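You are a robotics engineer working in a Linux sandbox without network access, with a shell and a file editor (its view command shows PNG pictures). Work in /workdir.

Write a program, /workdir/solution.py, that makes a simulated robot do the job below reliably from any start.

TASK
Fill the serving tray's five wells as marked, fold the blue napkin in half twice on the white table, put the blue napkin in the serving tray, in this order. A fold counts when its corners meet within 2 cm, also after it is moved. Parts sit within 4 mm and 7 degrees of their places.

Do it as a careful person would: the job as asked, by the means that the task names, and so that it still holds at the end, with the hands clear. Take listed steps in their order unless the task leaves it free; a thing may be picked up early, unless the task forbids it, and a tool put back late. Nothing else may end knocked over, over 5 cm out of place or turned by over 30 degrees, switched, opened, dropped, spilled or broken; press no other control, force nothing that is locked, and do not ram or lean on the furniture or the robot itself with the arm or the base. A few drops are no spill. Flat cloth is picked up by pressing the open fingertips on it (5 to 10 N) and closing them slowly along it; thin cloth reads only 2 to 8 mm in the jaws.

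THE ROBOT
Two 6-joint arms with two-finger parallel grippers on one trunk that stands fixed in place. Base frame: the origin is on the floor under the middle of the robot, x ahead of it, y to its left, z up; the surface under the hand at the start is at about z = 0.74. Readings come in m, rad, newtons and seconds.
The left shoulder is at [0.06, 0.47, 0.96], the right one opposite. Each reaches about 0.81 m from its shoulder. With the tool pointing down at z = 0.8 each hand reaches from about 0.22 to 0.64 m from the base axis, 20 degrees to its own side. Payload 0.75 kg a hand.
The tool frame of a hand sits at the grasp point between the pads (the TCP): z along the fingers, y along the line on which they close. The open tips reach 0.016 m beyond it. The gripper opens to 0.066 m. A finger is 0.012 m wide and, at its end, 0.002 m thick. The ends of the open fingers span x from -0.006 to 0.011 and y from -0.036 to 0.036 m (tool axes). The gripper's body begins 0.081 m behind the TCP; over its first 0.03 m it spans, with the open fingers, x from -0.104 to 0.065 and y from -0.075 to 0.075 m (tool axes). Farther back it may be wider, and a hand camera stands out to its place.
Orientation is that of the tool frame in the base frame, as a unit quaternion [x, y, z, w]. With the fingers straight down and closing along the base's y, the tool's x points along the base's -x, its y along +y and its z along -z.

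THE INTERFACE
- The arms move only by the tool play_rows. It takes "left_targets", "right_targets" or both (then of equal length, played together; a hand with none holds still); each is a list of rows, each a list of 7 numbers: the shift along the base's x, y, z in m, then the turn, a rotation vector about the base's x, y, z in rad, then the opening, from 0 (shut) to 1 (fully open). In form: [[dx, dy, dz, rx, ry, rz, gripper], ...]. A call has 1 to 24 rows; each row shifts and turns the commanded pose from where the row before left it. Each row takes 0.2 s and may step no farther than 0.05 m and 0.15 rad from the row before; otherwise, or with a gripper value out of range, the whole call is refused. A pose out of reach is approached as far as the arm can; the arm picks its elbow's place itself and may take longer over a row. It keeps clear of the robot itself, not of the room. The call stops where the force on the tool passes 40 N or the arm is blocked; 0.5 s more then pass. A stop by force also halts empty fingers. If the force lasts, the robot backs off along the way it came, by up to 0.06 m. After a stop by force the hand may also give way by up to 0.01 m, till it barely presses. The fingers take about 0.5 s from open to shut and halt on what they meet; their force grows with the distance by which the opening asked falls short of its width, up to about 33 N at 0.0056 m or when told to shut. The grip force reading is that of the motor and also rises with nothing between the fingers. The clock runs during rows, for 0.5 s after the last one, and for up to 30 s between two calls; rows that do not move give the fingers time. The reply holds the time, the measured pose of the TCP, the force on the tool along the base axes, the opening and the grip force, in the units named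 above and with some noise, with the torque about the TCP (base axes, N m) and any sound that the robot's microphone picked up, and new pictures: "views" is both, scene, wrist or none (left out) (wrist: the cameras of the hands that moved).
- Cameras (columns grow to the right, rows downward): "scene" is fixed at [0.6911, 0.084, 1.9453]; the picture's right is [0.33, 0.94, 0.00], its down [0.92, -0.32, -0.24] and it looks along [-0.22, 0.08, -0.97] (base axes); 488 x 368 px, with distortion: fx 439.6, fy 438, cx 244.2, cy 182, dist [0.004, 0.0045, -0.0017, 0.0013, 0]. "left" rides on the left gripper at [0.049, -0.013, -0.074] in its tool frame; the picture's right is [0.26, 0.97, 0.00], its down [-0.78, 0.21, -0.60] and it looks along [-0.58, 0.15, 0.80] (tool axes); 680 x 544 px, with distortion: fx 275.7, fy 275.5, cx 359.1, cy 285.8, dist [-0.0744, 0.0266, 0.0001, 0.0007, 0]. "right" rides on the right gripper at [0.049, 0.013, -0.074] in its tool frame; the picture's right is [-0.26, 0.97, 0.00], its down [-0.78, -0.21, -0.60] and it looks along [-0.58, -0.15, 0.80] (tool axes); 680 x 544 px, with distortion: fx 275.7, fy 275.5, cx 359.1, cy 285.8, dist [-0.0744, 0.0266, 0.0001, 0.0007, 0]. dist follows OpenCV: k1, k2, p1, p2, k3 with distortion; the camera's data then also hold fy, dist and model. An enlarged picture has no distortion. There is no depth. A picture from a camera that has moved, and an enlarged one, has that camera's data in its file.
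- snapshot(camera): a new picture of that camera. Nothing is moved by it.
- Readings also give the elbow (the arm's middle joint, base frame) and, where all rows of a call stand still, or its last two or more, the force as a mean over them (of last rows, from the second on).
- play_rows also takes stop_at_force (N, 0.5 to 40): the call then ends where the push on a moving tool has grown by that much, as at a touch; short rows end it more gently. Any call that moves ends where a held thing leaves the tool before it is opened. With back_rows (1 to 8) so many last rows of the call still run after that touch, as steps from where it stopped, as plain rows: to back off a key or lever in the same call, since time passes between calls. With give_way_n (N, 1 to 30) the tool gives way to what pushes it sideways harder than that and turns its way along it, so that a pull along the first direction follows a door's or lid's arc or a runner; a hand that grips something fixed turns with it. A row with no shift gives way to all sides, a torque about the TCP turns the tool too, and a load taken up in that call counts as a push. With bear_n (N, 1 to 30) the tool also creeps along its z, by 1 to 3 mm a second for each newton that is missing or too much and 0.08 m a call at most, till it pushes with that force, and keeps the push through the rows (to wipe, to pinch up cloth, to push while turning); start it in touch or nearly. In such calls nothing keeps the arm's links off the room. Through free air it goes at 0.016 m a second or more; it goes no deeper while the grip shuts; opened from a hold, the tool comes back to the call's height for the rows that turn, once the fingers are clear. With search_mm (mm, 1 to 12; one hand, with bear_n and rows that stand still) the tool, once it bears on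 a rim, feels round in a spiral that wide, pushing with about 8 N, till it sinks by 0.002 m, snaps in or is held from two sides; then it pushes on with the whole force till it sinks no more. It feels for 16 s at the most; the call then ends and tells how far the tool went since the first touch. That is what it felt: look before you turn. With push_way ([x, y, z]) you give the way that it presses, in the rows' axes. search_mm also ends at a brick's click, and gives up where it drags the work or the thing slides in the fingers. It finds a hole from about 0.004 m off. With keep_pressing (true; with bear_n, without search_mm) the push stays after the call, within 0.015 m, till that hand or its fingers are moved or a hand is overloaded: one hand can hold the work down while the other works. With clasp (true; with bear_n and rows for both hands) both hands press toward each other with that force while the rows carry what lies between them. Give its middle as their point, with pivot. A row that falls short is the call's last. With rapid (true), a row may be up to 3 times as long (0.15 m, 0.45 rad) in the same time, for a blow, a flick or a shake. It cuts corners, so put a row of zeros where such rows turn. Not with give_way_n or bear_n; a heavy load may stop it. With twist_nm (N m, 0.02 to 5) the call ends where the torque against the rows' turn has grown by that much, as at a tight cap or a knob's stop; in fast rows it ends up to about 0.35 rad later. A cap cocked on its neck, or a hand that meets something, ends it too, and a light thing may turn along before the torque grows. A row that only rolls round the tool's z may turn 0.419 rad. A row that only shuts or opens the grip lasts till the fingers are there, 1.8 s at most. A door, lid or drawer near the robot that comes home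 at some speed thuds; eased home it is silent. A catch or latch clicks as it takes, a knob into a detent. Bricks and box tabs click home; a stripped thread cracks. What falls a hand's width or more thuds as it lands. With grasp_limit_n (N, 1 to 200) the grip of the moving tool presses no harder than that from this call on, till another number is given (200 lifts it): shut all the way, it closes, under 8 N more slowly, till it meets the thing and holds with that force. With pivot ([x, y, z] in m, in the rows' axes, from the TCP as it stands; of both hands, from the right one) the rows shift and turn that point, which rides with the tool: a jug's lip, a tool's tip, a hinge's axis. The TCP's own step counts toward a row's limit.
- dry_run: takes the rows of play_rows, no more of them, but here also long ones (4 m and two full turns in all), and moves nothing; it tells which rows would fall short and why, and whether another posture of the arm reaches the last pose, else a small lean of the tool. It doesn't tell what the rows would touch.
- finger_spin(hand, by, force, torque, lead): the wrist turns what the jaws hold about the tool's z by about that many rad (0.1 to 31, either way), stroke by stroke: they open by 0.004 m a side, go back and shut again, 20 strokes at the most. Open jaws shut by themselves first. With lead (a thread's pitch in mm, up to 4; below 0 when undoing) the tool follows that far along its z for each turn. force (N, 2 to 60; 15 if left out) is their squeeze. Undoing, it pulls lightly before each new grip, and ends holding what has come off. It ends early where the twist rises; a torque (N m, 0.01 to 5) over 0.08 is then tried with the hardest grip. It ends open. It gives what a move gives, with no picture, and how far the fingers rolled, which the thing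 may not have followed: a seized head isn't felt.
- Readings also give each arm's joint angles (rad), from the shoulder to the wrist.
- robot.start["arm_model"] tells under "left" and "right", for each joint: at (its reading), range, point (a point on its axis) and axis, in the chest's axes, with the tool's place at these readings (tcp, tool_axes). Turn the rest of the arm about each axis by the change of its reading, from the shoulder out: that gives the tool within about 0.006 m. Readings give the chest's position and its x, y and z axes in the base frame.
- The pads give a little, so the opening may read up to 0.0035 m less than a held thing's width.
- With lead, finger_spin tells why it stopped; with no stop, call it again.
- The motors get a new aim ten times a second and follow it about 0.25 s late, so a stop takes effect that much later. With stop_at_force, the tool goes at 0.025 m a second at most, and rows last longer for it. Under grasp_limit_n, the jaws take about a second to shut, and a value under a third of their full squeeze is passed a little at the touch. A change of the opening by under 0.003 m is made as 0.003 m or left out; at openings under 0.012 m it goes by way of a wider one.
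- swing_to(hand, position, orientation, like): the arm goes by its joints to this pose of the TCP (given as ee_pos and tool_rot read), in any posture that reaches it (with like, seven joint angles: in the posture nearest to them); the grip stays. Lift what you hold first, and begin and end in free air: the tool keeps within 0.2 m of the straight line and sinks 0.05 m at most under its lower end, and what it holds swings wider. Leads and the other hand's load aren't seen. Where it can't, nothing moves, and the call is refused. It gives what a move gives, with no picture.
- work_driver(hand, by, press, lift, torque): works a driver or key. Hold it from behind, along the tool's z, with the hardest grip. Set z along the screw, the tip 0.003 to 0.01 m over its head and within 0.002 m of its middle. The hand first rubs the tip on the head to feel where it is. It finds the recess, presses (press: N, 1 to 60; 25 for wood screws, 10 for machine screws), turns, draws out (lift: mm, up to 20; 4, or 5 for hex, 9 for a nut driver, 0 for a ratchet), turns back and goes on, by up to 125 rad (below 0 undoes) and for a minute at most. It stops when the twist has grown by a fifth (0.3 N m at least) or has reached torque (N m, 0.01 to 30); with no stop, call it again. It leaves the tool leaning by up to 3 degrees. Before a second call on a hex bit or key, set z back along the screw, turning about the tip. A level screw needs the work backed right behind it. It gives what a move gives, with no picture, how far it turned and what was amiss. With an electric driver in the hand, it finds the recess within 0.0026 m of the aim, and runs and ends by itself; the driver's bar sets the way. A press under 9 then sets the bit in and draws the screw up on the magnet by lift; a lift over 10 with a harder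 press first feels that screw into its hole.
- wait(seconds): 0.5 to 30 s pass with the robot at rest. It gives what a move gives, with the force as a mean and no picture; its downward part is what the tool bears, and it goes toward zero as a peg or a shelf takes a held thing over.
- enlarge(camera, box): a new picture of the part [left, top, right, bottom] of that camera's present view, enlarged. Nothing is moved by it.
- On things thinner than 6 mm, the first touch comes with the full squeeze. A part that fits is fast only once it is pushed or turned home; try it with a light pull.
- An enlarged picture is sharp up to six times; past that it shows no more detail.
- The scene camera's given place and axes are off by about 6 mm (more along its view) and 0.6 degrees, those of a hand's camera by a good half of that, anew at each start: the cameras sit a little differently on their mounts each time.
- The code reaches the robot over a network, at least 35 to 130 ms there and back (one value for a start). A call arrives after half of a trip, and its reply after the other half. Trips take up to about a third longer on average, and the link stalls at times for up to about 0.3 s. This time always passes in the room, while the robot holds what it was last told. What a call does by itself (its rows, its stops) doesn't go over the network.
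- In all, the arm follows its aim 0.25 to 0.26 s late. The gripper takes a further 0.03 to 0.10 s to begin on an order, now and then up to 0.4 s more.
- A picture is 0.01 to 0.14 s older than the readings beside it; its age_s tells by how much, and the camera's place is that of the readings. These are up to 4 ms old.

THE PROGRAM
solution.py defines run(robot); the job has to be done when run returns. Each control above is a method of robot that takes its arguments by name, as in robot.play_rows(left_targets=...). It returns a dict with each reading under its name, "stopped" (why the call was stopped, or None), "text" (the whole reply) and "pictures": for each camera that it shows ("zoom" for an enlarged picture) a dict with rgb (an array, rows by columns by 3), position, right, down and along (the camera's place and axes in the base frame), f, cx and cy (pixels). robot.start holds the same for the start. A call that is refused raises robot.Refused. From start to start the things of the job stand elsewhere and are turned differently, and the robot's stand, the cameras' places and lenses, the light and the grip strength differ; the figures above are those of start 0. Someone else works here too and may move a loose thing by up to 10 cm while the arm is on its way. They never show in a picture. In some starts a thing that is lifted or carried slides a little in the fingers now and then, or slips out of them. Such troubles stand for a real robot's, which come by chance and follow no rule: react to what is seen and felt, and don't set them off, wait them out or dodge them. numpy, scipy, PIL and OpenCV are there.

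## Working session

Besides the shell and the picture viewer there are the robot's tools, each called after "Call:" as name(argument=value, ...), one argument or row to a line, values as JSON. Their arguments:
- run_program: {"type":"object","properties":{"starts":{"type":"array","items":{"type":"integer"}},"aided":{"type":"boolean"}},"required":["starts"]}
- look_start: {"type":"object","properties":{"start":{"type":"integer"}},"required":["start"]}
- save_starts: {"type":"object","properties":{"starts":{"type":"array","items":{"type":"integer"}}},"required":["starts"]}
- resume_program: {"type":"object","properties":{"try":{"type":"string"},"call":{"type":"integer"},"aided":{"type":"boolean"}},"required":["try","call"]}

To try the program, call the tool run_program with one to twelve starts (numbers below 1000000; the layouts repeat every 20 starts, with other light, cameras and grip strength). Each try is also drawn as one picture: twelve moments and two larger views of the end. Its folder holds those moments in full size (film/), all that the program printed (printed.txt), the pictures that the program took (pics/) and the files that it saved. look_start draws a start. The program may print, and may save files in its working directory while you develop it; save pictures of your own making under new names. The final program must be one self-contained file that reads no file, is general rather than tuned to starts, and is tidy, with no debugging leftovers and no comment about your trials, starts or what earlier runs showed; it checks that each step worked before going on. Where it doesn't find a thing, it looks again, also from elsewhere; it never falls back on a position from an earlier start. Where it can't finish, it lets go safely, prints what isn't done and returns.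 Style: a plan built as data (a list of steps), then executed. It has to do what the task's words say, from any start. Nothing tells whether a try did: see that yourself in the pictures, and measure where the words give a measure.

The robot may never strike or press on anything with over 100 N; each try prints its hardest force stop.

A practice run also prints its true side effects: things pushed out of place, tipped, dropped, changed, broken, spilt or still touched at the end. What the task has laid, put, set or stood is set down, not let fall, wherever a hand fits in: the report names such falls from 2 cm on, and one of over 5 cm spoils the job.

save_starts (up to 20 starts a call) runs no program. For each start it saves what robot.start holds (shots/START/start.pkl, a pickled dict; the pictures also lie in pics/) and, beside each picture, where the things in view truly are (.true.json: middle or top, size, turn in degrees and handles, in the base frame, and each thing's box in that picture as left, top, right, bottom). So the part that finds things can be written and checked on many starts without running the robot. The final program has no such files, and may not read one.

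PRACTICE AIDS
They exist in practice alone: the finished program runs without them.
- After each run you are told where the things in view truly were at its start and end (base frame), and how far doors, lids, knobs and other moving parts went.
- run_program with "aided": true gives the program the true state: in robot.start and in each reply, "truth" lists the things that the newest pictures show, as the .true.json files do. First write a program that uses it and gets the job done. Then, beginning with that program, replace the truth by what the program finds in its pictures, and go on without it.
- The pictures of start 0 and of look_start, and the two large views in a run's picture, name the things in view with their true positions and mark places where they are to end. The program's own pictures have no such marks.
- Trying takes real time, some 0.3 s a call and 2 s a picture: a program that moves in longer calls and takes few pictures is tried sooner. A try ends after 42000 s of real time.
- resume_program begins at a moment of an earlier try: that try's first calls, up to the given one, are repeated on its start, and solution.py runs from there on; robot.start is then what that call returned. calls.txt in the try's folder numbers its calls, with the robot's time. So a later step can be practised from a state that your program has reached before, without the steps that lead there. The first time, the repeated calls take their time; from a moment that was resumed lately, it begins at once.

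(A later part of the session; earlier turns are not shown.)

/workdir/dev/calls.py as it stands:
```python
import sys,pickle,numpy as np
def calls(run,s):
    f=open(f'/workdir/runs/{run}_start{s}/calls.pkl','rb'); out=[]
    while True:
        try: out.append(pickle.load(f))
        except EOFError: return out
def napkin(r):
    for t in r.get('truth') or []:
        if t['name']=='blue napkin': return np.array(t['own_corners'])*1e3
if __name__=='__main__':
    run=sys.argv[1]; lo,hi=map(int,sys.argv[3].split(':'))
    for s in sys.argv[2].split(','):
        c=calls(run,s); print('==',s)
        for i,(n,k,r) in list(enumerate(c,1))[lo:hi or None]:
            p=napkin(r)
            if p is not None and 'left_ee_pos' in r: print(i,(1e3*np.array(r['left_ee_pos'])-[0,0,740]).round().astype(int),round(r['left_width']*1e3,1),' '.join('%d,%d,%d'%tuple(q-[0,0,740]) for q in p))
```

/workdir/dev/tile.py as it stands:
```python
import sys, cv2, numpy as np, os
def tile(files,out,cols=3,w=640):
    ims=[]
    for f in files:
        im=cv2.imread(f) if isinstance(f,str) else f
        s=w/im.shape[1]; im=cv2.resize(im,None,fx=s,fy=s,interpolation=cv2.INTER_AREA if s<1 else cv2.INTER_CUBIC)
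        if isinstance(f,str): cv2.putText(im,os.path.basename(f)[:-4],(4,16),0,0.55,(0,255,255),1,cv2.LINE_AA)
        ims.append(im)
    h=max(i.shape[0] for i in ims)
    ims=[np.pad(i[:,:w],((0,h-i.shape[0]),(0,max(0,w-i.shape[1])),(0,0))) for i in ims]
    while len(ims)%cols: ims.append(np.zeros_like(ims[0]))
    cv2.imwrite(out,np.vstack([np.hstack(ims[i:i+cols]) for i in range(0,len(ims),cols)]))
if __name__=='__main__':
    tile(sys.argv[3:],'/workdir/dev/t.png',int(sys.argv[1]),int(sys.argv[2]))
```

```bash
cd /workdir; cat src/d_tray_see.py; sed -n 1,250p src/a_geom.py
```

```text
# ---------------------------------------------------------------- seeing the tray and its parts

# The tray's frame lies on the table under its middle, with x along the row of wells and y toward that row.
TRAY_HALF = np.array([0.1495, 0.165])
BLOCK_Y, BLOCK_TOP, RIM_TOP, FLOOR_TOP, WELL_FLOOR = 0.075, 0.032, 0.0242, 0.006, 0.018
WELL_Y, LABEL_Y, LABEL_HALF = 0.1283, 0.087, np.array([0.02235, 0.00776])
BAY_MIDDLE, BAY_HALF = np.array([0.0, -0.0415, FLOOR_TOP]), np.array([0.141, 0.115])
TRAY_BOXES = np.array([[[-0.15, 0.073, 0], [0.15, 0.165, BLOCK_TOP]], [[-0.15, -0.165, 0], [0.15, -0.156, RIM_TOP]],
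                       [[-0.15, -0.165, 0], [-0.141, 0.075, RIM_TOP]], [[0.141, -0.165, 0], [0.15, 0.075, RIM_TOP]],
                       [[-0.15, -0.165, 0], [0.15, 0.165, FLOOR_TOP]]])
WELL_LOOK, SIDE_LOOK = (0.45, 0.5, 0.5, 0.0), (0.5, 0.75, 0.9, 0.5)
CORNER_SIGNS = np.array([[-1, -1], [1, -1], [1, 1], [-1, 1]])

# A part's top is a bright ring as wide as its wall, or a cap with holes; hue is log(red / green) and log(blue / green)
# there. It is held depth below its top. Its well lies behind the label with its name, which has the given look.
Part = namedtuple("Part", "name radius height wall holes hue contrast depth well_x well_radius label")
GLASS = Part("juice glass", 0.028, 0.080, 0.0024, 0, (0.05, 0.0), 0.1, 0.009, -0.11246, 0.02733, (-0.46, -0.77, -0.91, 0.4))
DIP = Part("dip pot", 0.025, 0.046, 0.003, 0, (-0.4, -0.3), 0.3, 0.003, -0.04316, 0.02436, (0.09, -0.54, -0.36, 0.25))
BUTTER = Part("butter pot", 0.0215, 0.042, 0.003, 0, (0.15, -0.9), 0.3, 0.003, 0.02012, 0.02084, (-0.64, -0.76, -0.15, 0.35))
SALT = Part("salt shaker", 0.013, 0.0535, 0.0, 6, (0.03, 0.0), 0.4, 0.011, 0.07341, 0.01531, (-0.69, -0.91, -1.03, 0.45))
PEPPER = Part("pepper shaker", 0.013, 0.0535, 0.0, 3, (0.03, 0.0), 0.4, 0.011, 0.12135, 0.01518, (0.6, 0.43, 0.3, 0.0))
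PARTS = (BUTTER, DIP, SALT, PEPPER, GLASS)
HOLE_RING, CAP_RISE = 0.0055, 0.0012
LEAST_MATCH = 0.3


def ring(count):
    angles = np.arange(count) * 2 * np.pi / count
    return np.stack([np.cos(angles), np.sin(angles), 0 * angles], 1)


def tray_edges(eye):
    """The tray's edges as seen from this point, all in the tray's frame."""
    edges = Edges()
    for part in PARTS:
        edges += Edges.circle([part.well_x, WELL_Y, BLOCK_TOP], part.well_radius, WELL_LOOK, 24)
        corners = np.c_[[part.well_x, LABEL_Y] + CORNER_SIGNS * LABEL_HALF, [BLOCK_TOP] * 4]
        for index, count in enumerate((11, 4, 11, 4)):
            edges += Edges.line(corners[index], corners[(index + 1) % 4], part.label, count)
    x, y = TRAY_HALF
    corners = np.array([[-x, -y], [x, -y], [x, BLOCK_Y], [x, y], [-x, y], [-x, BLOCK_Y]])
    for start, end in zip(corners, np.roll(corners, -1, 0)):
        facing = np.cross([*(end - start), 0], UP)[:2] @ (eye[:2] - start) > 0
        height = 0 if facing else BLOCK_TOP if min(start[1], end[1]) >= BLOCK_Y else RIM_TOP
        edges += Edges.line([*start, height], [*end, height], SIDE_LOOK, int(np.linalg.norm(end - start) / 0.008))
    return edges


def spot_tray(view):
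    """The tray's frame, roughly: where its brown shape and its two coloured labels match the picture best."""
    plan = Map(view, (0.0, -0.6), (1.1, 0.85), TABLE_Z + RIM_TOP, 0.005)
    red, green, blue = np.moveaxis(np.log(plan.shade + 0.03), -1, 0)
    brown = np.clip((red - blue - 0.15) / 0.15, 0, 1) * (green < -0.6) * (red > green)
    layers = np.dstack([brown, blue > -0.4, green - red > 0.25, (green - blue > 0.5) & (green > -0.8)]).astype(np.float32)
    offsets = np.arange(-48, 49) * plan.cell
    options = []
    for yaw in np.radians(np.arange(0, 360, 4)):
        local = (grid(offsets, offsets, [0]) @ turn(UP * yaw)).reshape(len(offsets), len(offsets), 3)[..., :2]
        beyond = (abs(local) - TRAY_HALF).max(-1)
        labels = [(abs(local - [part.well_x, LABEL_Y]) < LABEL_HALF + 0.002).all(-1) for part in (DIP, BUTTER)]
        shapes = [beyond < 0, (beyond > 0) & (beyond < 0.02), *labels]
        template = np.dstack([shape * weight / shape.sum() for shape, weight in zip(shapes, (3, 1, 0.6, 0.6))])
        _, score, _, cell = cv2.minMaxLoc(cv2.matchTemplate(layers, template.astype(np.float32), cv2.TM_CCORR))
        options.append((score, yaw, plan.place(np.add(cell, 48))[0]))
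    _, yaw, middle = max(options, key=lambda option: option[0])
    return flat(middle, yaw)


def fit_tray(view, frame):
    """The tray's frame from a rough one, and how far the scene camera has to be moved for its size to be right.

    None if the tray is not there.
    """
    camera = inverse(frame) @ view.camera
    edges, shifts = tray_edges(camera[:3, 3]), np.arange(-0.018, 0.0181, 0.003)
    rough = best_camera(view, edges, camera, np.zeros(3), grid(shifts, shifts, [0], [0], [0], 4 * shifts), 3)
    steps = np.c_[np.eye(6)[:, [0, 1, 5]] * [0.01, 0.01, 0.05], np.r_[0.015 * unit(rough[:3, 3]), 0, 0, 0]]
    fit = Fit(view, lambda x: edges, lambda x: nudged(rough, steps @ x, np.zeros(3)), np.zeros(4), (5, 3, 3))
    note("tray fit", fit.count, round(fit.share, 2), 1e3 * steps @ fit.x)
    if fit.share < 0.45:
        return None
    frame = view.camera @ inverse(nudged(rough, steps[:, :3] @ fit.x[:3], np.zeros(3)))
    return frame, frame[:3, :3] @ steps[:3, 3] * fit.x[3]


def circle_colours(view, frame, steps, radii, count):
    """The log colours on circles round the frame's origin after each of the steps, and where the first is in view."""
    circles = (np.reshape(radii, (-1, 1, 1)) * ring(count)).reshape(-1, 3) @ frame[:3, :3].T
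    points = frame[:3, 3] + steps[:, None, :3] + circles + np.cross(steps[:, None, 3:], circles)
    pixels = view.project(points).reshape(len(steps), len(radii), count, 2)
    return np.log(view.colour(pixels) + 8), view.sees(pixels[:, 0])


def top_match(view, part, frame, steps, width):
    """How well the picture shows the part's top after each of these steps from the frame at its middle; 1 is best."""
    radii = part.radius + np.array([width, -width, width - part.wall, -width - part.wall][:4 if part.wall else 2])
    colours, seen = circle_colours(view, frame, steps, radii, 36)
    hues = colours[:, 1, :, ::2] - colours[:, 1, :, 1:2]
    light = colours[..., 1:].mean(-1) if part.hue[1] > -0.1 else colours[..., 1]
    rises = [light[:, 1] - light[:, 0]] + ([light[:, 2] - light[:, 3]] if part.wall else [])
    rise = np.mean([np.maximum(np.tanh(rise / part.contrast), -0.4) for rise in rises], 0)
    return (rise * np.exp(-((hues - part.hue) ** 2).sum(-1) / 0.3) * seen).sum(1) / np.maximum(seen.sum(1), 22)


def close_match(view, part, frame, steps, width):
    """The same from near by and against any background: by both edges of a rim, or by the holes in a cap."""
    if part.wall:
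        radii = part.radius + 0.45 * np.array([width, -width] * 2) - [0, 0, part.wall, part.wall]
        colours, _ = circle_colours(view, frame, steps, radii, 48)
        return np.tanh(np.linalg.norm(colours[:, ::2] - colours[:, 1::2], axis=-1) / (2 * part.contrast)).mean((1, 2))
    colours, _ = circle_colours(view, frame @ pose(UP * CAP_RISE), steps, HOLE_RING + np.array([0, -0.002, 0.002]), 48)
    light = colours.mean(-1)
    dark = np.tanh((light[:, 1:].min(1) - light[:, 0]) / 0.5)
    dark -= np.maximum(np.roll(dark, 3, 1), np.roll(dark, -3, 1)).clip(0)
    return dark.clip(0).reshape(len(steps), part.holes, -1).mean(1).max(1)


def refine_top(view, part, frame, ways, reach, match=top_match):
    """The frame of the part's top, sought up to reach along each of the ways (steps of length 1), and its match."""
    for spacing, width in ((0.0015 if match is top_match else 0.001, 0.0014), (0.0004, 0.001), (0.00015, 0.0008)):
        offsets = spacing * np.arange(-round(reach / spacing), round(reach / spacing) + 1)
        steps = grid(*[offsets] * len(ways)) @ ways
        scores = match(view, part, frame, steps, width)
        frame, reach = nudged(frame, steps[scores.argmax()]), spacing
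    return frame, scores.max()


def side_light(views, part, top):
    """How light the part's side is, from the pictures that show it."""
    lights, weights = [], []
    for view in views:
        eye = view.camera[:3, 3] - top[:3, 3]
        pixels = view.project(top[:3, 3] + part.radius * level(heading(eye)) - np.outer(np.linspace(0.02, 0.04, 6), UP))
        lights.append(view.colour(pixels)[:, 2].mean() / view.white)
        weights.append(view.sees(pixels).all() * np.clip(np.linalg.norm(eye[:2]) - part.radius, 0, 0.4 * eye[2]) / eye[2])
    return np.average(lights, weights=np.square(weights) + 1e-9)


def ground_height(points):
    """How high a part stands at these places in the tray's frame: on the table, in the bay, on the block or in a well."""
    on_tray = (abs(points[:, :2]) < TRAY_HALF).all(1)
    in_well = np.min([np.hypot(points[:, 0] - part.well_x, points[:, 1] - WELL_Y) for part in PARTS], 0) < 0.012
    return np.select([in_well, on_tray & (points[:, 1] > BLOCK_Y), on_tray], [WELL_FLOOR + 0.003, BLOCK_TOP, FLOOR_TOP], 0.0)


def spot_parts(view, parts, tray, reach, taken):
    """The frames of these parts' tops within reach of the tray's bay, apart from the places that are taken."""
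    offsets = np.arange(-reach, reach, 0.002)
    places = grid(offsets, offsets, [0]) + BAY_MIDDLE * [1, 1, 0]
    places = apply(tray, places + np.outer(ground_height(places), UP))
    found = {}
    for part in parts:
        free, frame = places, pose(UP * part.height)
        for other, top in {**taken, **found}.items():
            free = free[np.linalg.norm((free - top[:3, 3])[:, :2], axis=1) > 0.9 * (part.radius + other.radius)]
        steps = np.c_[free, 0 * free]
        scores = np.concatenate([top_match(view, part, frame, chunk, 0.0015) for chunk in np.array_split(steps, 20)])
        top, score = refine_top(view, part, nudged(frame, steps[scores.argmax()]), np.eye(6)[:2], 0.003)
        note("spotted", part.name, round(score, 2), 1e3 * top[:3, 3])
        if score > LEAST_MATCH:
            found[part] = top
    return found
"""Fills the serving tray's wells, folds the napkin twice and lays it in the tray."""
import re
from collections import namedtuple

import cv2
import numpy as np
from scipy import ndimage
from scipy.interpolate import CubicHermiteSpline
from scipy.optimize import least_squares
from scipy.spatial.transform import Rotation

HANDS = ("left", "right")
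UP = np.array([0.0, 0.0, 1.0])
TABLE_Z = 0.74


# ---------------------------------------------------------------- geometry

def turn(vector):
    return Rotation.from_rotvec(vector).as_matrix()


def turn_vector(matrix):
    return Rotation.from_matrix(matrix[:3, :3]).as_rotvec()


def pose(position=(0, 0, 0), axes=None):
    result = np.eye(4)
    result[:3, 3] = position
    if axes is not None:
        result[:3, :3] = axes[:3, :3]
    return result


def inverse(frame):
    return pose(-frame[:3, :3].T @ frame[:3, 3], frame[:3, :3].T)


def apply(frame, points):
    return np.asarray(points, float) @ frame[:3, :3].T + frame[:3, 3]


def nudged(frame, step, pivot=None):
    """The frame shifted by step[:3] and turned by step[3:] about the pivot (default: its origin)."""
    pivot = frame[:3, 3] if pivot is None else pivot
    rotation = turn(step[3:6])
    return pose(pivot + step[:3] + rotation @ (frame[:3, 3] - pivot), rotation @ frame[:3, :3])


def gap(frame, other):
    """The step that takes the frame to the other one."""
    return np.r_[other[:3, 3] - frame[:3, 3], turn_vector(other[:3, :3] @ frame[:3, :3].T)]


def unit(vectors):
    return vectors / (np.linalg.norm(vectors, axis=-1, keepdims=True) + 1e-12)


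def heading(vector):
    return np.arctan2(vector[1], vector[0])


def level(angle):
    return np.array([np.cos(angle), np.sin(angle), 0.0])


def wrap(angle):
    return (angle + np.pi) % (2 * np.pi) - np.pi


def pointing_down(yaw, lean=0.0):
    """Tool axes with the hand camera facing along yaw and the fingers leaning that way."""
    return turn(UP * yaw) @ turn([0, -lean, 0]) @ np.diag([-1.0, 1.0, -1.0])


def grid(*axes):
    return np.stack(np.meshgrid(*axes, indexing="ij"), -1).reshape(-1, len(axes))


# ---------------------------------------------------------------- pictures

class View:
    """A picture together with its lens and the place of its camera."""

    def __init__(self, picture):
        self.rgb = np.asarray(picture["rgb"], np.float32)
        self.size = np.array(self.rgb.shape[1::-1])
        axes = np.stack([picture["right"], picture["down"], picture["along"]], 1)
        self.camera = pose(picture["position"], Rotation.from_matrix(axes).as_matrix())
        self.focal = np.array([picture["f"], picture.get("fy", picture["f"])])
        self.middle = np.array([picture["cx"], picture["cy"]])
        self.dist = np.array(picture.get("dist", np.zeros(5)), float)
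        self.hidden = np.zeros(self.rgb.shape[:2], np.uint8)
        self.white = np.percentile(self.rgb[::4, ::4, 1], 95)
        self._blurred = {}

    def project(self, points, camera=None):
        local = apply(inverse(self.camera if camera is None else camera), points)
        return self.pixels(local)

    def pixels(self, local):
        depth = np.maximum(local[..., 2], 0.3 * np.linalg.norm(local, axis=-1))
        x, y = local[..., 0] / depth, local[..., 1] / depth
        k1, k2, p1, p2, k3 = self.dist
        r = x * x + y * y
        gain = 1 + r * (k1 + r * (k2 + r * k3))
        bent = np.stack([x * gain + 2 * p1 * x * y + p2 * (r + 2 * x * x),
                         y * gain + p1 * (r + 2 * y * y) + 2 * p2 * x * y], -1)
        return bent * self.focal + self.middle

    def on_plane(self, pixels, height, camera=None):
        camera = self.camera if camera is None else camera
        flat = (np.asarray(pixels, float).reshape(-1, 1, 2) - self.middle) / self.focal
        flat = cv2.undistortPoints(flat, np.eye(3), self.dist).reshape(-1, 2)
        rays = np.c_[flat, np.ones(len(flat))] @ camera[:3, :3].T
        return camera[:3, 3] + rays * ((height - camera[2, 3]) / rays[:, 2:])

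    def sees(self, pixels, margin=3):
        inside = ((pixels > margin) & (pixels < self.size - 1 - margin)).all(-1)
        index = np.clip(pixels, 0, self.size - 1).astype(int)
        return inside & (self.hidden[index[..., 1], index[..., 0]] == 0)

    def colour(self, pixels, blur=0.7):
        if blur not in self._blurred:
            self._blurred[blur] = cv2.GaussianBlur(self.rgb, (0, 0), blur)
        return sample(self._blurred[blur], pixels)


def sample(image, pixels):
    """The image's values at these pixel positions, interpolated."""
    flat = np.asarray(pixels, np.float32).reshape(-1, 2)
    padded = np.pad(flat, ((0, -len(flat) % 1024 or 1024 * (len(flat) == 0)), (0, 0))).reshape(-1, 1024, 2)
    values = cv2.remap(image, padded, None, cv2.INTER_LINEAR, borderMode=cv2.BORDER_REPLICATE)
    return values.reshape(-1, *image.shape[2:])[:len(flat)].reshape(*np.shape(pixels)[:-1], *image.shape[2:])


class Edges:
    """Points on a thing's edges, each with its direction and its look.

    A look is the change of log colour from the edge's left to its right, then the least brightness of its lighter
    side as a share of the picture's white.
    """

    def __init__(self, points=(), tangents=(), looks=()):
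        self.points, self.tangents = np.reshape(points, (-1, 3)), np.reshape(tangents, (-1, 3))
        self.looks = np.reshape(looks, (-1, 4))

    def __len__(self):
        return len(self.points)

    def __add__(self, other):
        return Edges(np.r_[self.points, other.points], np.r_[self.tangents, other.tangents],
                     np.r_[self.looks, other.looks])

    def __getitem__(self, index):
        return Edges(self.points[index], self.tangents[index], self.looks[index])

    def moved(self, frame):
        return Edges(apply(frame, self.points), self.tangents @ frame[:3, :3].T, self.looks)

    @staticmethod
    def line(start, end, look, count):
        start, end = np.array(start, float), np.array(end, float)
        shares = (np.arange(count)[:, None] + 1) / (count + 1)
        return Edges(start + shares * (end - start), [unit(end - start)] * count, [look] * count)

    @staticmethod
    def circle(middle, radius, look, count):
        angles = np.arange(count) * 2 * np.pi / count
        radial = np.stack([np.cos(angles), np.sin(angles), 0 * angles], 1)
        return Edges(middle + radius * radial, np.cross(UP, radial), [look] * count)

    def in_picture(self, view, camera):
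        """Pixel positions, and the unit normals that point to each edge's right."""
        pixels = view.project(self.points, camera)
        along = unit(view.project(self.points + 1e-4 * self.tangents, camera) - pixels)
        return pixels, np.stack([-along[:, 1], along[:, 0]], 1)


def likeness(view, left, right, looks):
    """Near 1 where the colours left and right of an edge have the expected look, 0 or less where they don't."""
    seen, expected = np.log((right + 8) / (left + 8)), looks[..., :3]
    dot = np.einsum("...i,...i", seen, expected)
    power = (expected ** 2).sum(-1)
    astray = np.maximum(np.einsum("...i,...i", seen, seen) - dot ** 2 / power, 0) / power
    score = np.clip(dot / power, -0.3, 1.0) - 1.5 * np.minimum(np.sqrt(astray), 0.4) * (dot > 0)
    light = np.maximum(left[..., 1], right[..., 1]) >= looks[..., 3] * view.white
    return np.where(light, score, np.minimum(score, 0))


def locate_edges(view, edges, camera, radius):
    """Where each edge lies in the picture, sought along its normal; also which were in view and which were found."""
    pixels, normals = edges.in_picture(view, camera)
    offsets = np.arange(-radius - 2, radius + 2.01, 0.5)
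    colours = view.colour(pixels[:, None] + normals[:, None] * offsets[:, None])
    score = likeness(view, colours[:, :-8], colours[:, 8:], edges.looks[:, None])
    slope = np.maximum(((colours[:, 6:-2] - colours[:, 2:-6]) * unit(edges.looks[:, None, :3])).sum(-1), 0)
    offsets = offsets[4:-4]
    merit = np.maximum(score, 0) * np.sqrt(slope) * np.exp(-0.5 * (offsets / (radius + 1)) ** 2)
    best = merit.argmax(1)
    near = slope * (abs(offsets - offsets[best][:, None]) <= 2)
    weights = np.maximum(near - 0.6 * near.max(1, keepdims=True), 0) + 1e-9 * (offsets == offsets[best][:, None])
    shift = (weights * offsets).sum(1) / weights.sum(1)
    visible = view.sees(pixels + 3 * normals) & view.sees(pixels - 3 * normals)
    found = visible & (score[np.arange(len(best)), best] > 0.25) & (abs(shift) < radius - 0.25)
    return pixels + normals * shift[:, None], normals, visible, found


class Fit:
    """Parameters refined till a model's edges lie on those of a picture.

    edges_at(parameters) gives the edges and camera_at(parameters) the camera's pose among them. The parameters are
    scaled so that each is expected to be about 1 or less, and are held toward zero by that much.
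    """

    def __init__(self, view, edges_at, camera_at, guess, radii=(8, 5, 3, 3)):
        x = np.array(guess, float)
        for radius in radii:
            targets, normals, visible, found = locate_edges(view, edges_at(x), camera_at(x), radius)

            def misfit(y):
                return ((view.project(edges_at(y).points, camera_at(y)) - targets) * normals).sum(1)[found]

            errors = misfit(x)
            slopes = np.stack([(misfit(x + 1e-3 * row) - errors) * 1e3 for row in np.eye(len(x))], 1)
            for _ in range(4):
                weights = 1 / (1 + (errors / (0.25 * radius)) ** 2) / 1.5 ** 2
                normal = slopes.T @ (slopes * weights[:, None]) + np.eye(len(x))
                x -= np.linalg.solve(normal, slopes.T @ (weights * errors) + x)
                errors = misfit(x)
        self.x, self.covariance = x, np.linalg.inv(normal)
        self.count = int((abs(errors) < 1.2).sum())
        self.share = self.count / max(visible.sum(), 1)


def best_camera(view, edges, camera, pivot, steps, width):
    """Of the camera's poses after these steps about the pivot, the one under which the edges match best."""
    edges = edges[view.sees(view.project(edges.points, camera), -20)]
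    if len(edges) < 10:
        return camera
    edges = edges[::len(edges) // 200 + 1]
    _, normals = edges.in_picture(view, camera)
    scores = []
    for chunk in np.array_split(steps, len(steps) // 400 + 1):
        turns = Rotation.from_rotvec(chunk[:, 3:]).as_matrix()
        places = pivot + chunk[:, :3] + turns @ (camera[:3, 3] - pivot)
        pixels = view.pixels((edges.points - places[:, None]) @ (turns @ camera[:3, :3]))
        left, right = (view.colour(pixels + side * width * normals, width / 2) for side in (-1, 1))
        scores.append((likeness(view, left, right, edges.looks) * view.sees(pixels)).sum(1))
    return nudged(camera, steps[np.concatenate(scores).argmax()], pivot)
```

```bash
cd /workdir; cat src/c_cloth_see.py; cat dev/sum.py dev/pic2.py; for s in 3; do grep -v "bearings\|^\[" runs/036_start$s/log.txt | sed -n 1,200p | cut -c1-170 | awk '/STEP fold the napkin in half [0-9]/{exit} {print}' | grep -v "seated?\|spotted\|tray fit" | tail -70; done
```

```text
# ---------------------------------------------------------------- seeing the napkin

CHECK_LOOK = (0.85, 0.52, 0.17, 0.25)
CHECK_PITCH, STRIPE, CHECKS = 0.0603, 0.0133, 6
HALF_SIDE = CHECKS * CHECK_PITCH / 2
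WORK_AREA = ((0.16, -0.42), (0.86, 0.62))


class Map:
    """A picture redrawn as seen from straight above, on a level plane; rows run along x and columns along y."""

    def __init__(self, view, low, high, height, cell=0.001):
        self.low, self.cell, self.height = np.array(low[:2], float), cell, height
        axes = [np.arange(a, b, cell) for a, b in zip(low[:2], high[:2])]
        self.points = grid(*axes, [height]).reshape(len(axes[0]), len(axes[1]), 3)
        pixels = view.project(self.points)
        self.seen = view.sees(pixels, 0)
        self.rgb = view.colour(pixels, 0.5) * self.seen[..., None]
        bright = self.rgb[self.seen] if self.seen.any() else np.ones((1, 3))
        self.white = np.median(bright[bright.min(1) >= np.percentile(bright.min(1), 85)], 0)
        self.shade = self.rgb / np.maximum(self.white, 1)

    def place(self, columns_rows):
        cells = np.asarray(columns_rows, float).reshape(-1, 2)[:, ::-1]
        return np.c_[self.low + cells * self.cell, np.full(len(cells), self.height)]

    def cells(self, points):
        return ((np.asarray(points)[..., :2] - self.low) / self.cell)[..., ::-1]

    def blueness(self):
        red, _, blue = np.moveaxis(self.shade, -1, 0)
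        return (blue - red) / (blue + red + 0.1)


def check_edges(plan):
    """The outlines of the napkin's dark squares."""
    dark = plan.blueness() > 0.27
    red = cv2.GaussianBlur(plan.shade[..., 0], (0, 0), 0.8)
    slope = np.stack(np.gradient(cv2.GaussianBlur(red, (0, 0), 1.2))[::-1], -1)
    edges = Edges()
    for outline in cv2.findContours(dark.astype(np.uint8), cv2.RETR_LIST, cv2.CHAIN_APPROX_NONE)[0]:
        if cv2.contourArea(outline) * plan.cell ** 2 < 4e-4:
            continue
        cells = outline[::8, 0].astype(np.float32)
        outward = unit(sample(slope, cells))
        offsets = np.arange(-4, 4.1, 0.25)
        rise = np.maximum(np.gradient(sample(red, cells[:, None] + outward[:, None] * offsets[:, None]), axis=1), 0)
        weights = np.maximum(rise - 0.5 * rise.max(1, keepdims=True), 0) + 1e-9
        cells = cells + outward * ((weights * offsets).sum(1) / weights.sum(1))[:, None]
        across = np.c_[outward[:, ::-1], np.zeros(len(cells))]
        edges += Edges(plan.place(cells), np.cross(UP, across), [CHECK_LOOK] * len(cells))[rise.sum(1) > 0.2]
    return edges


def flat(point, yaw):
    """A frame on the table."""
    return pose([point[0], point[1], TABLE_Z], turn(UP * yaw))


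def on_table(points):
    return points * [1, 1, 0] + UP * TABLE_Z


def rigid_fit(points, places):
    """The level shift and turn that take the points closest to the places."""
    a, b = points - points.mean(0), places - places.mean(0)
    rotation = turn(UP * np.arctan2(np.cross(a, b)[:, 2].sum(), (a * b)[:, :2].sum()))
    return pose(places.mean(0) - rotation @ points.mean(0), rotation)


class Cloth:
    """What a picture shows of the napkin: its outline, the middles of its whole dark squares, and their edges."""

    def __init__(self, view, height, area):
        self.plan = plan = Map(view, *area, height)
        self.blue = blue = cv2.GaussianBlur(plan.blueness(), (0, 0), 1.0) * (plan.shade[..., 2] > 0.3)
        squares = cv2.morphologyEx((blue > 0.27).astype(np.uint8), cv2.MORPH_OPEN, np.ones((5, 5)))
        cloth = cv2.morphologyEx((blue > 0.045) * cv2.dilate(squares, np.ones((45, 45))), cv2.MORPH_CLOSE, np.ones((5, 5)))
        labels, count = ndimage.label(cv2.morphologyEx(cloth, cv2.MORPH_OPEN, np.ones((3, 3))))
        darks = ndimage.sum(blue > 0.27, labels, np.arange(count + 1))
        if darks[1:].max(initial=0) * plan.cell ** 2 < 0.003:
            raise Trouble("the napkin is not in sight")
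        mask = ndimage.binary_fill_holes(labels == 1 + darks[1:].argmax())
        self.outline = plan.place(cv2.findContours(mask.astype(np.uint8), cv2.RETR_EXTERNAL, cv2.CHAIN_APPROX_NONE)[0][0])
        self.share = mask.sum() * plan.cell ** 2 / (2 * HALF_SIDE) ** 2
        self.edges = check_edges(plan)
        red = cv2.GaussianBlur(plan.shade[..., 0], (0, 0), 0.8)
        dark = mask & (red < (np.median(red[mask & (blue > 0.27)]) + np.median(red[mask & (blue < 0.2)])) / 2)
        dark = cv2.morphologyEx(dark.astype(np.uint8), cv2.MORPH_OPEN, np.ones((7, 7)))
        _, _, stats, middles = cv2.connectedComponentsWithStats(dark)
        sizes = stats[:, cv2.CC_STAT_AREA] * (plan.cell / (CHECK_PITCH - STRIPE)) ** 2
        self.squares = plan.place(middles[(sizes > 0.8) & (sizes < 1.25)])

    def box(self):
        """The frame of the smallest rectangle round the outline, turned by 45 degrees at most, and its sides."""
        corners = cv2.boxPoints(cv2.minAreaRect(self.outline[:, :2].astype(np.float32)))
        frame = flat(corners.mean(0), wrap(4 * heading(corners[1] - corners[0])) / 4)
        return frame, np.ptp(apply(inverse(frame), self.outline), axis=0)[:2]

    def border(self, point, outward, width=0.015):
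        """The outline's outermost place on the line through the point."""
        offsets = self.outline - point
        reach = offsets[abs(offsets @ np.cross(UP, outward)) < width] @ outward
        if not len(reach):
            raise Trouble("the napkin's border is hidden")
        return point + outward * np.median(reach[reach > reach.max() - 0.006])

    def blueness_at(self, points):
        return sample(self.blue, self.plan.cells(points))


class Weave:
    """The napkin's own shape, taken while it lies open: where its threads run, in a frame at its middle.

    Once it is folded, the frame is that of the layer which was last seen on top.
    """

    def __init__(self):
        self.frame, self.threads, self.squares, self.weights = np.eye(4), None, None, None

    def learn(self, cloth):
        frame, _ = cloth.box()
        if len(cloth.squares) < 30:
            raise Trouble("the napkin is not seen lying open")
        local = apply(inverse(frame), cloth.squares)[:, :2]
        index = np.round((local - (local.min(0) + local.max(0)) / 2) / CHECK_PITCH - 0.5) + 0.5
        self.threads = np.c_[index * CHECK_PITCH, np.zeros(len(index))]
        for axis, way in enumerate(np.eye(3)[:2]):
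            beyond = [cloth.squares[index[:, axis] * side > 2] + side * CHECK_PITCH / 2 * frame[:3, axis] for side in (-1, 1)]
            low, high = (np.median(cloth.blueness_at(points)) for points in beyond)
            self.threads += np.sign(low - high) * STRIPE / 2 * way
        self.frame = rigid_fit(self.threads, cloth.squares)
        self.squares = apply(inverse(self.frame), cloth.squares)
        nearness = self.nearness(self.threads)
        self.weights = np.linalg.solve(nearness + 0.01 * np.eye(len(nearness)), self.squares - self.threads)

    def nearness(self, threads):
        distances = np.linalg.norm(np.reshape(threads, (-1, 1, 3)) - self.threads, axis=2)
        return np.exp(-0.5 * (distances / 0.08) ** 2)

    def at(self, along, across):
        """Where the point lies that is that far from the middle, counted along the threads."""
        threads = np.stack(np.broadcast_arrays(along, across, 0.0), -1)
        return on_table(apply(self.frame, threads + (self.nearness(threads) @ self.weights).reshape(threads.shape)))

    def follow(self, cloth, guess, uppermost):
        """Finds the frame of the part that is uppermost (a test on thread places), from a guess."""
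        own = self.squares[uppermost(self.threads)]
        for reach in (0.029, 0.015, 0.006):
            distances = np.linalg.norm(apply(guess, own)[:, None] - cloth.squares, axis=2)
            matched = distances.min(1, initial=1) < reach
            if matched.sum() < max(2, len(own) / 2):
                raise Trouble("the napkin's top layer does not lie flat")
            guess = rigid_fit(own[matched], cloth.squares[distances.argmin(1)[matched]])
        self.frame = guess


def see_napkin(body, height):
    """The napkin in an enlarged scene picture, taken to lie at this height over the table."""
    outline = Cloth(body.scene_view(), TABLE_Z + height, WORK_AREA).outline[:, :2]
    middle, half = (outline.min(0) + outline.max(0)) / 2, np.maximum(np.ptp(outline, axis=0) / 2 + 0.04, 0.2)
    view = body.scene_view(grid(*np.transpose([middle - half, middle + half]), [TABLE_Z]))
    return Cloth(view, TABLE_Z + height, (middle - half - 0.05, middle + half + 0.05))
import sys,re,glob
run=sys.argv[1]; pat=sys.argv[2] if len(sys.argv)>2 else '.'; 
for d in sorted(glob.glob(f'/workdir/runs/{run}_start*'),key=lambda x:int(x.split('start')[-1])):
    s=d.split('start')[-1]
    if len(sys.argv)>3 and s not in sys.argv[3].split(','): continue
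    print('==',s)
    for l in open(d+'/log.txt'):
        if re.search(pat,l):
            m=re.match(r'\s*NAPKIN (.*?) (\[\[.*\]\]) (\S+) (\S+) d03.*d13 (.*)',l)
            if m:
                c=eval(m.group(2)); print('  ',m.group(1).ljust(8),' '.join('%d,%d,%d'%(p[0],p[1],p[2]-740) for p in c),'| d',*m.group(5).split()[:2])
            else: print('  ',l.strip()[:230])
"""usage: pic2.py COLS WIDTH run:starts:kind:call,call ... (pictures by my call number, nearest at or after)"""
import sys, glob, os, cv2, numpy as np; sys.path.insert(0,'/workdir/dev')
from tile import tile
from calls import calls
def files(run,s,kind):
    d=f'/workdir/runs/{run}_start{s}/pics/'
    ids=sorted({int(os.path.basename(x).split('_')[0]) for x in glob.glob(d+'*.png')})[1:]
    withpics=[i for i,(n,k,r) in enumerate(calls(run,s),1) if n in('snapshot','enlarge') or k.get('views') not in (None,'none')]
    if len(ids)!=len(withpics): print('count mismatch',len(ids),len(withpics))
    return {c:f for c,i in zip(withpics,ids) for f in [f'{d}{i:03d}_{kind}.png'] if os.path.exists(f)}
if __name__=='__main__':
    ims=[]
    for a in sys.argv[3:]:
        run,starts,kind,idx=a.split(':')
        for s in starts.split(','):
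            fs=files(run,s,kind)
            for i in map(int,idx.split(',')):
                c=min(x for x in fs if x>=i) if i>=0 else sorted(fs)[i]
                im=cv2.LUT(cv2.imread(fs[c]),((np.arange(256)/255)**0.8*255).astype('uint8')); cv2.putText(im,f's{s} {c} {kind}',(4,24),0,0.8*im.shape[1]/680,(0,255,255),2,cv2.LINE_AA); ims.append(im)
    tile(ims,'/workdir/dev/t.png',int(sys.argv[1]),int(sys.argv[2]))
    NOT SEATED the salt shaker or the tray has moved
    shakers [(np.float64(0.17175995447993378), 1), (np.float64(0.5657646611982787), 0)]
    grips salt shaker 3.83 lean 33.0 -1.0 [-137.9  -56. ] room 25 9
    sighted salt shaker 0.54 [-0.5  0.7] [ 4.  -0.7 51.6]
    sighted salt shaker 0.48 [-0.4 -0.3] [-1.1  0.3 33.6]
    sighted salt shaker 0.74 [-1.4 -1.5] [-0.1  1.5 33.6]
    sighted salt shaker 0.27 [-0.2 -2.7] [1.2 2.6 0.2]
    shakers [(np.float64(0.17015593172611151), 1), (np.float64(0.5528272311819289), 0)]
    grips salt shaker 4.34 lean 28.0 -1.0 [124.4  38.4] room 14 7
    sighted salt shaker 0.87 [-1.1 -1.5] [ 4.7 -0.5 51.6]
    sighted salt shaker 0.6 [ 0.  -1.2] [-1.9  1.5 30.9]
    sighted salt shaker 0.83 [-1.   1.8] [-0.9 -1.5 30.9]
    sighted salt shaker 0.66 [-0.9  1.1] [ 1.2 -0.3  1.8]
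    in hand 0.72 0.73 [-0.1 -0.1  0.   0.   0.   0. ]
    foot salt shaker [ 8.6 -3.7 22.4]
    in hand 0.73 0.73 [-0.1  0.   0.   0.   0.   0. ]
    foot salt shaker [ 0.7 -0.3 14.1]
    in hand 0.73 0.73 [-0.1  0.   0.   0.   0.   0. ]
    foot salt shaker [-2.7  0.3  2.2]
    in hand 0.72 0.73 [-0.1  0.   0.   0.   0.   0. ]
    foot salt shaker [0.7 0.1 6.6]
    in hand 0.74 0.74 [-0.1 -0.1  0.   0.   0.   0. ]
    foot salt shaker [ 0.6  0.3 -2.6]
    in hand 0.73 0.73 [-0.1 -0.1  0.   0.   0.   0. ]
    foot salt shaker [  1.4  -0.4 -13.5]
STEP stand the pepper shaker in its well 76
    grips pepper shaker 4.3 lean 38.0 -1.0 [106.8  53.5] room 12 6
    sighted pepper shaker 0.89 [-1.6 -1.1] [ 3.5 -3.4 51.8]
    sighted pepper shaker 0.75 [-0.2 -0.1] [ 0.2 -1.2 33.6]
    sighted pepper shaker 0.78 [0.9 0.8] [-1.  -2.1 33.6]
    sighted pepper shaker 0.34 [2.  2.3] [-0.8 -3.1  2. ]
    in hand 0.35 0.42 [-7.7  7.   0.   0.   0.   0. ]
    foot pepper shaker [ 6.9 -4.2 21.9]
    in hand 0.32 0.41 [-6.2  7.7  0.   0.   0.   0. ]
    foot pepper shaker [ 0.3 -0.6 14.6]
    in hand 0.33 0.39 [-6.8  7.6  0.   0.   0.   0. ]
    foot pepper shaker [-0.2 -0.   6.3]
    in hand 0.33 0.36 [0.2 0.  0.  0.  0.  0. ]
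    foot pepper shaker [-1.   0.6 -0.3]
    in hand 0.09 0.32 [-7.3  7.3  0.   0.   0.   0. ]
    NOT SEATED the pepper shaker or the tray has moved
    shakers [(np.float64(0.16706836291766258), 0)]
    grips pepper shaker 5.66 lean 43.0 -1.0 [121.9  47. ] room 15 4
    sighted pepper shaker 0.86 [-1.7 -1. ] [ 2.5  0.6 48.6]
    sighted pepper shaker 0.62 [-0.5  0.1] [ 0.4  0.1 32.6]
    sighted pepper shaker 0.7 [1.1 1.3] [-1.2 -1.  32.6]
    sighted pepper shaker 0.19 [ 6.2 -4.5] [-4.9  3.3  0.8]
    shakers [(np.float64(0.16972305613009459), 0)]
    grips pepper shaker 5.73 lean 38.0 -1.0 [-121.2  -55.5] room 26 5
    sighted pepper shaker 0.71 [-1.2  0.4] [ 2.9  1.9 51.3]
    sighted pepper shaker 0.53 [0.1 0.4] [-1.5 -0.8 31.2]
    sighted pepper shaker 0.42 [-1.7  3.4] [ 0.4 -3.8 31.2]
    sighted pepper shaker 0.25 [4.9 6.3] [-5.8 -5.6 -1.2]
    shakers [(np.float64(0.16518091480209116), 0)]
    grips pepper shaker 6.06 lean 43.0 -1.0 [122.9  47.1] room 17 4
    sighted pepper shaker 0.87 [-1.9 -1.1] [ 2.9  3.1 48.7]
    sighted pepper shaker 0.6 [-0.8  0. ] [ 0.1  0.5 31.2]
    sighted pepper shaker 0.71 [1.  1.1] [-1.6 -0.7 31.2]
    sighted pepper shaker 0.19 [3.4 2. ] [-1.6 -3.9  1.4]
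    shakers [(np.float64(0.165194821208433), 0)]
    grips pepper shaker 6.19 lean 38.0 -1.0 [-131.5  -55.5] room 26 5
    sighted pepper shaker 0.64 [-0.7  0.4] [ 1.6  3.6 49.1]
    sighted pepper shaker 0.42 [-2.5 -5.3] [ 1.4  5.1 33.8]
    sighted pepper shaker 0.62 [-2.5 -4.8] [ 1.4  4.5 33.8]
    sighted pepper shaker 0.23 [-5.8  4.7] [ 6.  -3.8 -2.6]
    shakers [(np.float64(0.15660217554046751), 0)]
    grips pepper shaker 6.63 lean 38.0 -1.0 [-113.9  -55.5] room 26 5
    sighted pepper shaker 0.75 [-1.  -0.1] [ 3.6  2.5 49.7]
    sighted pepper shaker 0.56 [-0.1  0.1] [-1.7  0.1 30. ]
    sighted pepper shaker 0.61 [ 0.2 -1.6] [-2.1  1.9 30. ]
```

```bash
cd /workdir; for r in 033 036; do for d in runs/${r}_start*; do echo "$d: $(grep -c 'grips ' $d/log.txt) grips; $(grep 'NOT SEATED\|^TROUBLE' $d/log.txt | sed 's/ *NOT SEATED the //; s/ or the tray has moved/ mv/' | tr '\n' ';')"; grep "grips " $d/log.txt | awk '{printf "%s:%s%s ", $2, $7, $6}' | sed 's/-1.0/-/g; s/1\.0/+/g'; echo; done; done; cat dev/layouts.txt | head -30
```

```text
runs/033_start0: 14 grips; dip pot mv;    NOT SEATED an arm was stopped on its way (stopped in row 8 (left hand): the held thing left the tool; the commanded pose is now the measured one);TROUBLE the salt shaker is not in its well;pepper shaker mv;juice glass is caught on the rim;TROUBLE a part has left its well;
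butter:+22.0 dip:+16.0 dip:+16.0 salt:0.00.0 salt:0.00.0 salt:+16.0 salt:+38.0 salt:+16.0 salt:0.00.0 salt:0.00.0 pepper:+16.0 pepper:0.00.0 juice:0.00.0 juice:0.00.0 
runs/033_start1: 12 grips; butter pot mv;butter pot is caught on the rim;pepper shaker is caught on the rim;pepper shaker is caught on the rim;pepper shaker is caught on the rim;pepper shaker is caught on the rim;
butter:-8.0 butter:-8.0 butter:-8.0 dip:-8.0 salt:+16.0 pepper:+16.0 pepper:+33.0 pepper:+16.0 pepper:+43.0 pepper:+16.0 pepper:+8.0 juice:+8.0 
runs/033_start10: 16 grips; butter pot is caught on the rim;butter pot is caught on the rim;dip pot mv;dip pot is caught on the rim;salt shaker is caught on the rim;pepper shaker is caught on the rim;pepper shaker is caught on the rim;pepper shaker is caught on the rim;pepper shaker is caught on the rim;TROUBLE the pepper shaker is not in its well;TROUBLE a part has left its well;
butter:+8.0 butter:+22.0 butter:-16.0 dip:-16.0 dip:+16.0 dip:+16.0 salt:+28.0 salt:+28.0 pepper:+43.0 pepper:+43.0 pepper:+43.0 pepper:+43.0 pepper:-43.0 pepper:-43.0 pepper:-43.0 juice:+28.0 
runs/033_start14: 7 grips; pepper shaker is caught on the rim;juice glass mv;TROUBLE the folded napkin is not caught;
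butter:0.00.0 dip:0.00.0 salt:0.00.0 pepper:+22.0 pepper:+33.0 juice:-22.0 juice:-22.0 
runs/033_start17: 5 grips; 
butter:+22.0 dip:+16.0 salt:+8.0 pepper:+22.0 juice:0.00.0 
runs/033_start18: 5 grips; 
butter:0.00.0 dip:0.00.0 salt:0.00.0 pepper:+8.0 juice:0.00.0 
runs/033_start19: 5 grips; 
butter:+16.0 dip:+16.0 salt:0.00.0 pepper:0.00.0 juice:0.00.0 
runs/033_start3: 10 grips; butter pot mv;salt shaker is caught on the rim;
butter:+22.0 butter:-22.0 dip:+16.0 salt:-38.0 salt:+38.0 salt:-33.0 salt:+38.0 salt:+28.0 pepper:-38.0 juice:+8.0 
runs/033_start4: 5 grips; TROUBLE the napkin has slipped out of the fingers;
butter:0.00.0 dip:0.00.0 salt:0.00.0 pepper:+16.0 juice:0.00.0 
runs/033_start6: 6 grips; pepper shaker mv;
butter:0.00.0 dip:0.00.0 salt:+8.0 pepper:+28.0 pepper:+16.0 juice:0.00.0 
runs/033_start7: 6 grips; juice glass is caught on the rim;TROUBLE the folded napkin is not caught;
butter:+8.0 dip:+8.0 salt:0.00.0 pepper:+22.0 juice:0.00.0 juice:0.00.0 
runs/033_start9: 5 grips; 
butter:0.00.0 dip:0.00.0 salt:0.00.0 pepper:+8.0 juice:0.00.0 
runs/036_start0: 6 grips; juice glass mv;
butter:+22.0 dip:+16.0 salt:0.00.0 pepper:0.00.0 juice:0.00.0 juice:0.00.0 
runs/036_start1: 7 grips; butter pot mv;juice glass mv;
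butter:-8.0 butter:-8.0 dip:-8.0 salt:+16.0 pepper:+16.0 juice:+22.0 juice:-22.0 
runs/036_start10: 12 grips; pepper shaker mv;TROUBLE the pepper shaker is not in its well;TROUBLE the napkin's top layer does not lie flat;
butter:+22.0 dip:+33.0 salt:-33.0 salt:-28.0 pepper:-43.0 pepper:-43.0 pepper:-43.0 pepper:-43.0 pepper:-43.0 pepper:-43.0 pepper:-43.0 juice:+33.0 
runs/036_start14: 5 grips; 
butter:0.00.0 dip:0.00.0 salt:+8.0 pepper:+16.0 juice:-28.0 
runs/036_start17: 12 grips; butter pot mv;    NOT SEATED an arm was stopped on its way (stopped in row 6 (left hand): the held thing left the tool; the commanded pose is now the measured one);TROUBLE the salt shaker is not in its well;TROUBLE the napkin's top layer does not lie flat;
butter:+28.0 butter:+22.0 dip:+16.0 salt:+8.0 salt:0.00.0 salt:0.00.0 salt:0.00.0 salt:-16.0 salt:-16.0 salt:0.00.0 pepper:+16.0 juice:0.00.0 
runs/036_start18: 5 grips; 
butter:0.00.0 dip:0.00.0 salt:0.00.0 pepper:0.00.0 juice:0.00.0 
runs/036_start19: 5 grips; 
butter:+22.0 dip:+22.0 salt:0.00.0 pepper:0.00.0 juice:0.00.0 
runs/036_start3: 13 grips; salt shaker mv;pepper shaker mv;pepper shaker mv;TROUBLE the pepper shaker is not in its well;TROUBLE a part has left its well;
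butter:+38.0 dip:+22.0 salt:-38.0 salt:-33.0 salt:-28.0 pepper:-38.0 pepper:-43.0 pepper:-38.0 pepper:-43.0 pepper:-38.0 pepper:-38.0 pepper:-43.0 juice:+16.0 
runs/036_start4: 6 grips; pepper shaker mv;
butter:0.00.0 dip:0.00.0 salt:+8.0 pepper:+16.0 pepper:+16.0 juice:0.00.0 
runs/036_start6: 5 grips; TROUBLE an arm was stopped on its way (stopped in row 4 (right hand): the held thing left the tool; the commanded pose is now the measured one);
butter:-8.0 dip:0.00.0 salt:+8.0 pepper:+16.0 juice:0.00.0 
runs/036_start7: 5 grips; 
butter:+8.0 dip:+8.0 salt:0.00.0 pepper:+16.0 juice:0.00.0 
runs/036_start9: 5 grips; 
butter:0.00.0 dip:0.00.0 salt:0.00.0 pepper:+8.0 juice:0.00.0 
== 0 [0.342, 0.2883, 0.9901] [0.3507, 0.0002, 0.9515] [0.6911 0.084  1.9453] [-0.0001, -0.0001, 0.9601]
   serving tray [0.568, 0.34, 0.756] [0.3, 0.33, 0.032] 86.0
   juice glass [0.585, 0.424, 0.786] [0.056, 0.055, 0.08] 86.0
   green dip pot [0.676, 0.372, 0.769] [0.05, 0.049, 0.046] 86.0
   yellow butter pot [0.668, 0.272, 0.767] [0.043, 0.042, 0.042] 86.0
   white salt shaker [0.571, 0.245, 0.773] [0.027, 0.027, 0.055] 86.0
   black pepper shaker [0.578, 0.329, 0.773] [0.027, 0.027, 0.055] 86.0
   blue napkin [[0.261, 0.169], [0.259, -0.194], [0.62, -0.203], [0.622, 0.161]]
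   white table [0.52, 0.13, 0.74] [0.9, 0.61] -90.0
   serving tray [0.61, 0.337, 0.746] [0.282, 0.23] 86.0
== 1 [0.3359, 0.3741, 1.0646] [0.3499, 0.0191, 0.9498] [ 0.3015 -0.1402  1.9244] [0.0001, 0.0001, 0.9601]
   serving tray [0.503, 0.396, 0.756] [0.3, 0.33, 0.032] -98.0
   juice glass [0.481, 0.313, 0.786] [0.056, 0.055, 0.08] -98.0
   green dip pot [0.393, 0.371, 0.769] [0.05, 0.049, 0.046] -98.0
   yellow butter pot [0.407, 0.47, 0.767] [0.043, 0.042, 0.042] -98.0
   white salt shaker [0.506, 0.492, 0.773] [0.027, 0.027, 0.055] -98.0
   black pepper shaker [0.494, 0.407, 0.773] [0.027, 0.027, 0.055] -98.0
   blue napkin [[0.329, 0.131], [0.28, -0.227], [0.633, -0.286], [0.685, 0.074]]
   white table [0.52, 0.13, 0.74] [0.9, 0.61] -90.0
   serving tray [0.462, 0.402, 0.746] [0.282, 0.23] -98.0
== 2 [0.3782, 0.4308, 1.0434] [0.286, 0.0175, 0.9517] [0.5134 0.2635 1.963 ] [0.0001, 0.0001, 0.9598]
   serving tray [0.565, 0.343, 0.756] [0.3, 0.33, 0.032] -88.0
   juice glass [0.557, 0.258, 0.786] [0.056, 0.055, 0.08] -88.0
   green dip pot [0.461, 0.3, 0.769] [0.05, 0.049, 0.046] -88.0
   yellow butter pot [0.458, 0.4, 0.767] [0.043, 0.042, 0.042] -88.0
   white salt shaker [0.552, 0.438, 0.773] [0.027, 0.027, 0.055] -88.0
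   black pepper shaker [0.554, 0.353, 0.773] [0.027, 0.027, 0.055] -88.0
   blue napkin [[0.27, 0.125], [0.247, -0.237], [0.606, -0.266], [0.628, 0.096]]
   white table [0.52, 0.13, 0.74] [0.9, 0.61] -90.0
   serving tray [0.523, 0.342, 0.746] [0.282, 0.23] -88.0
```

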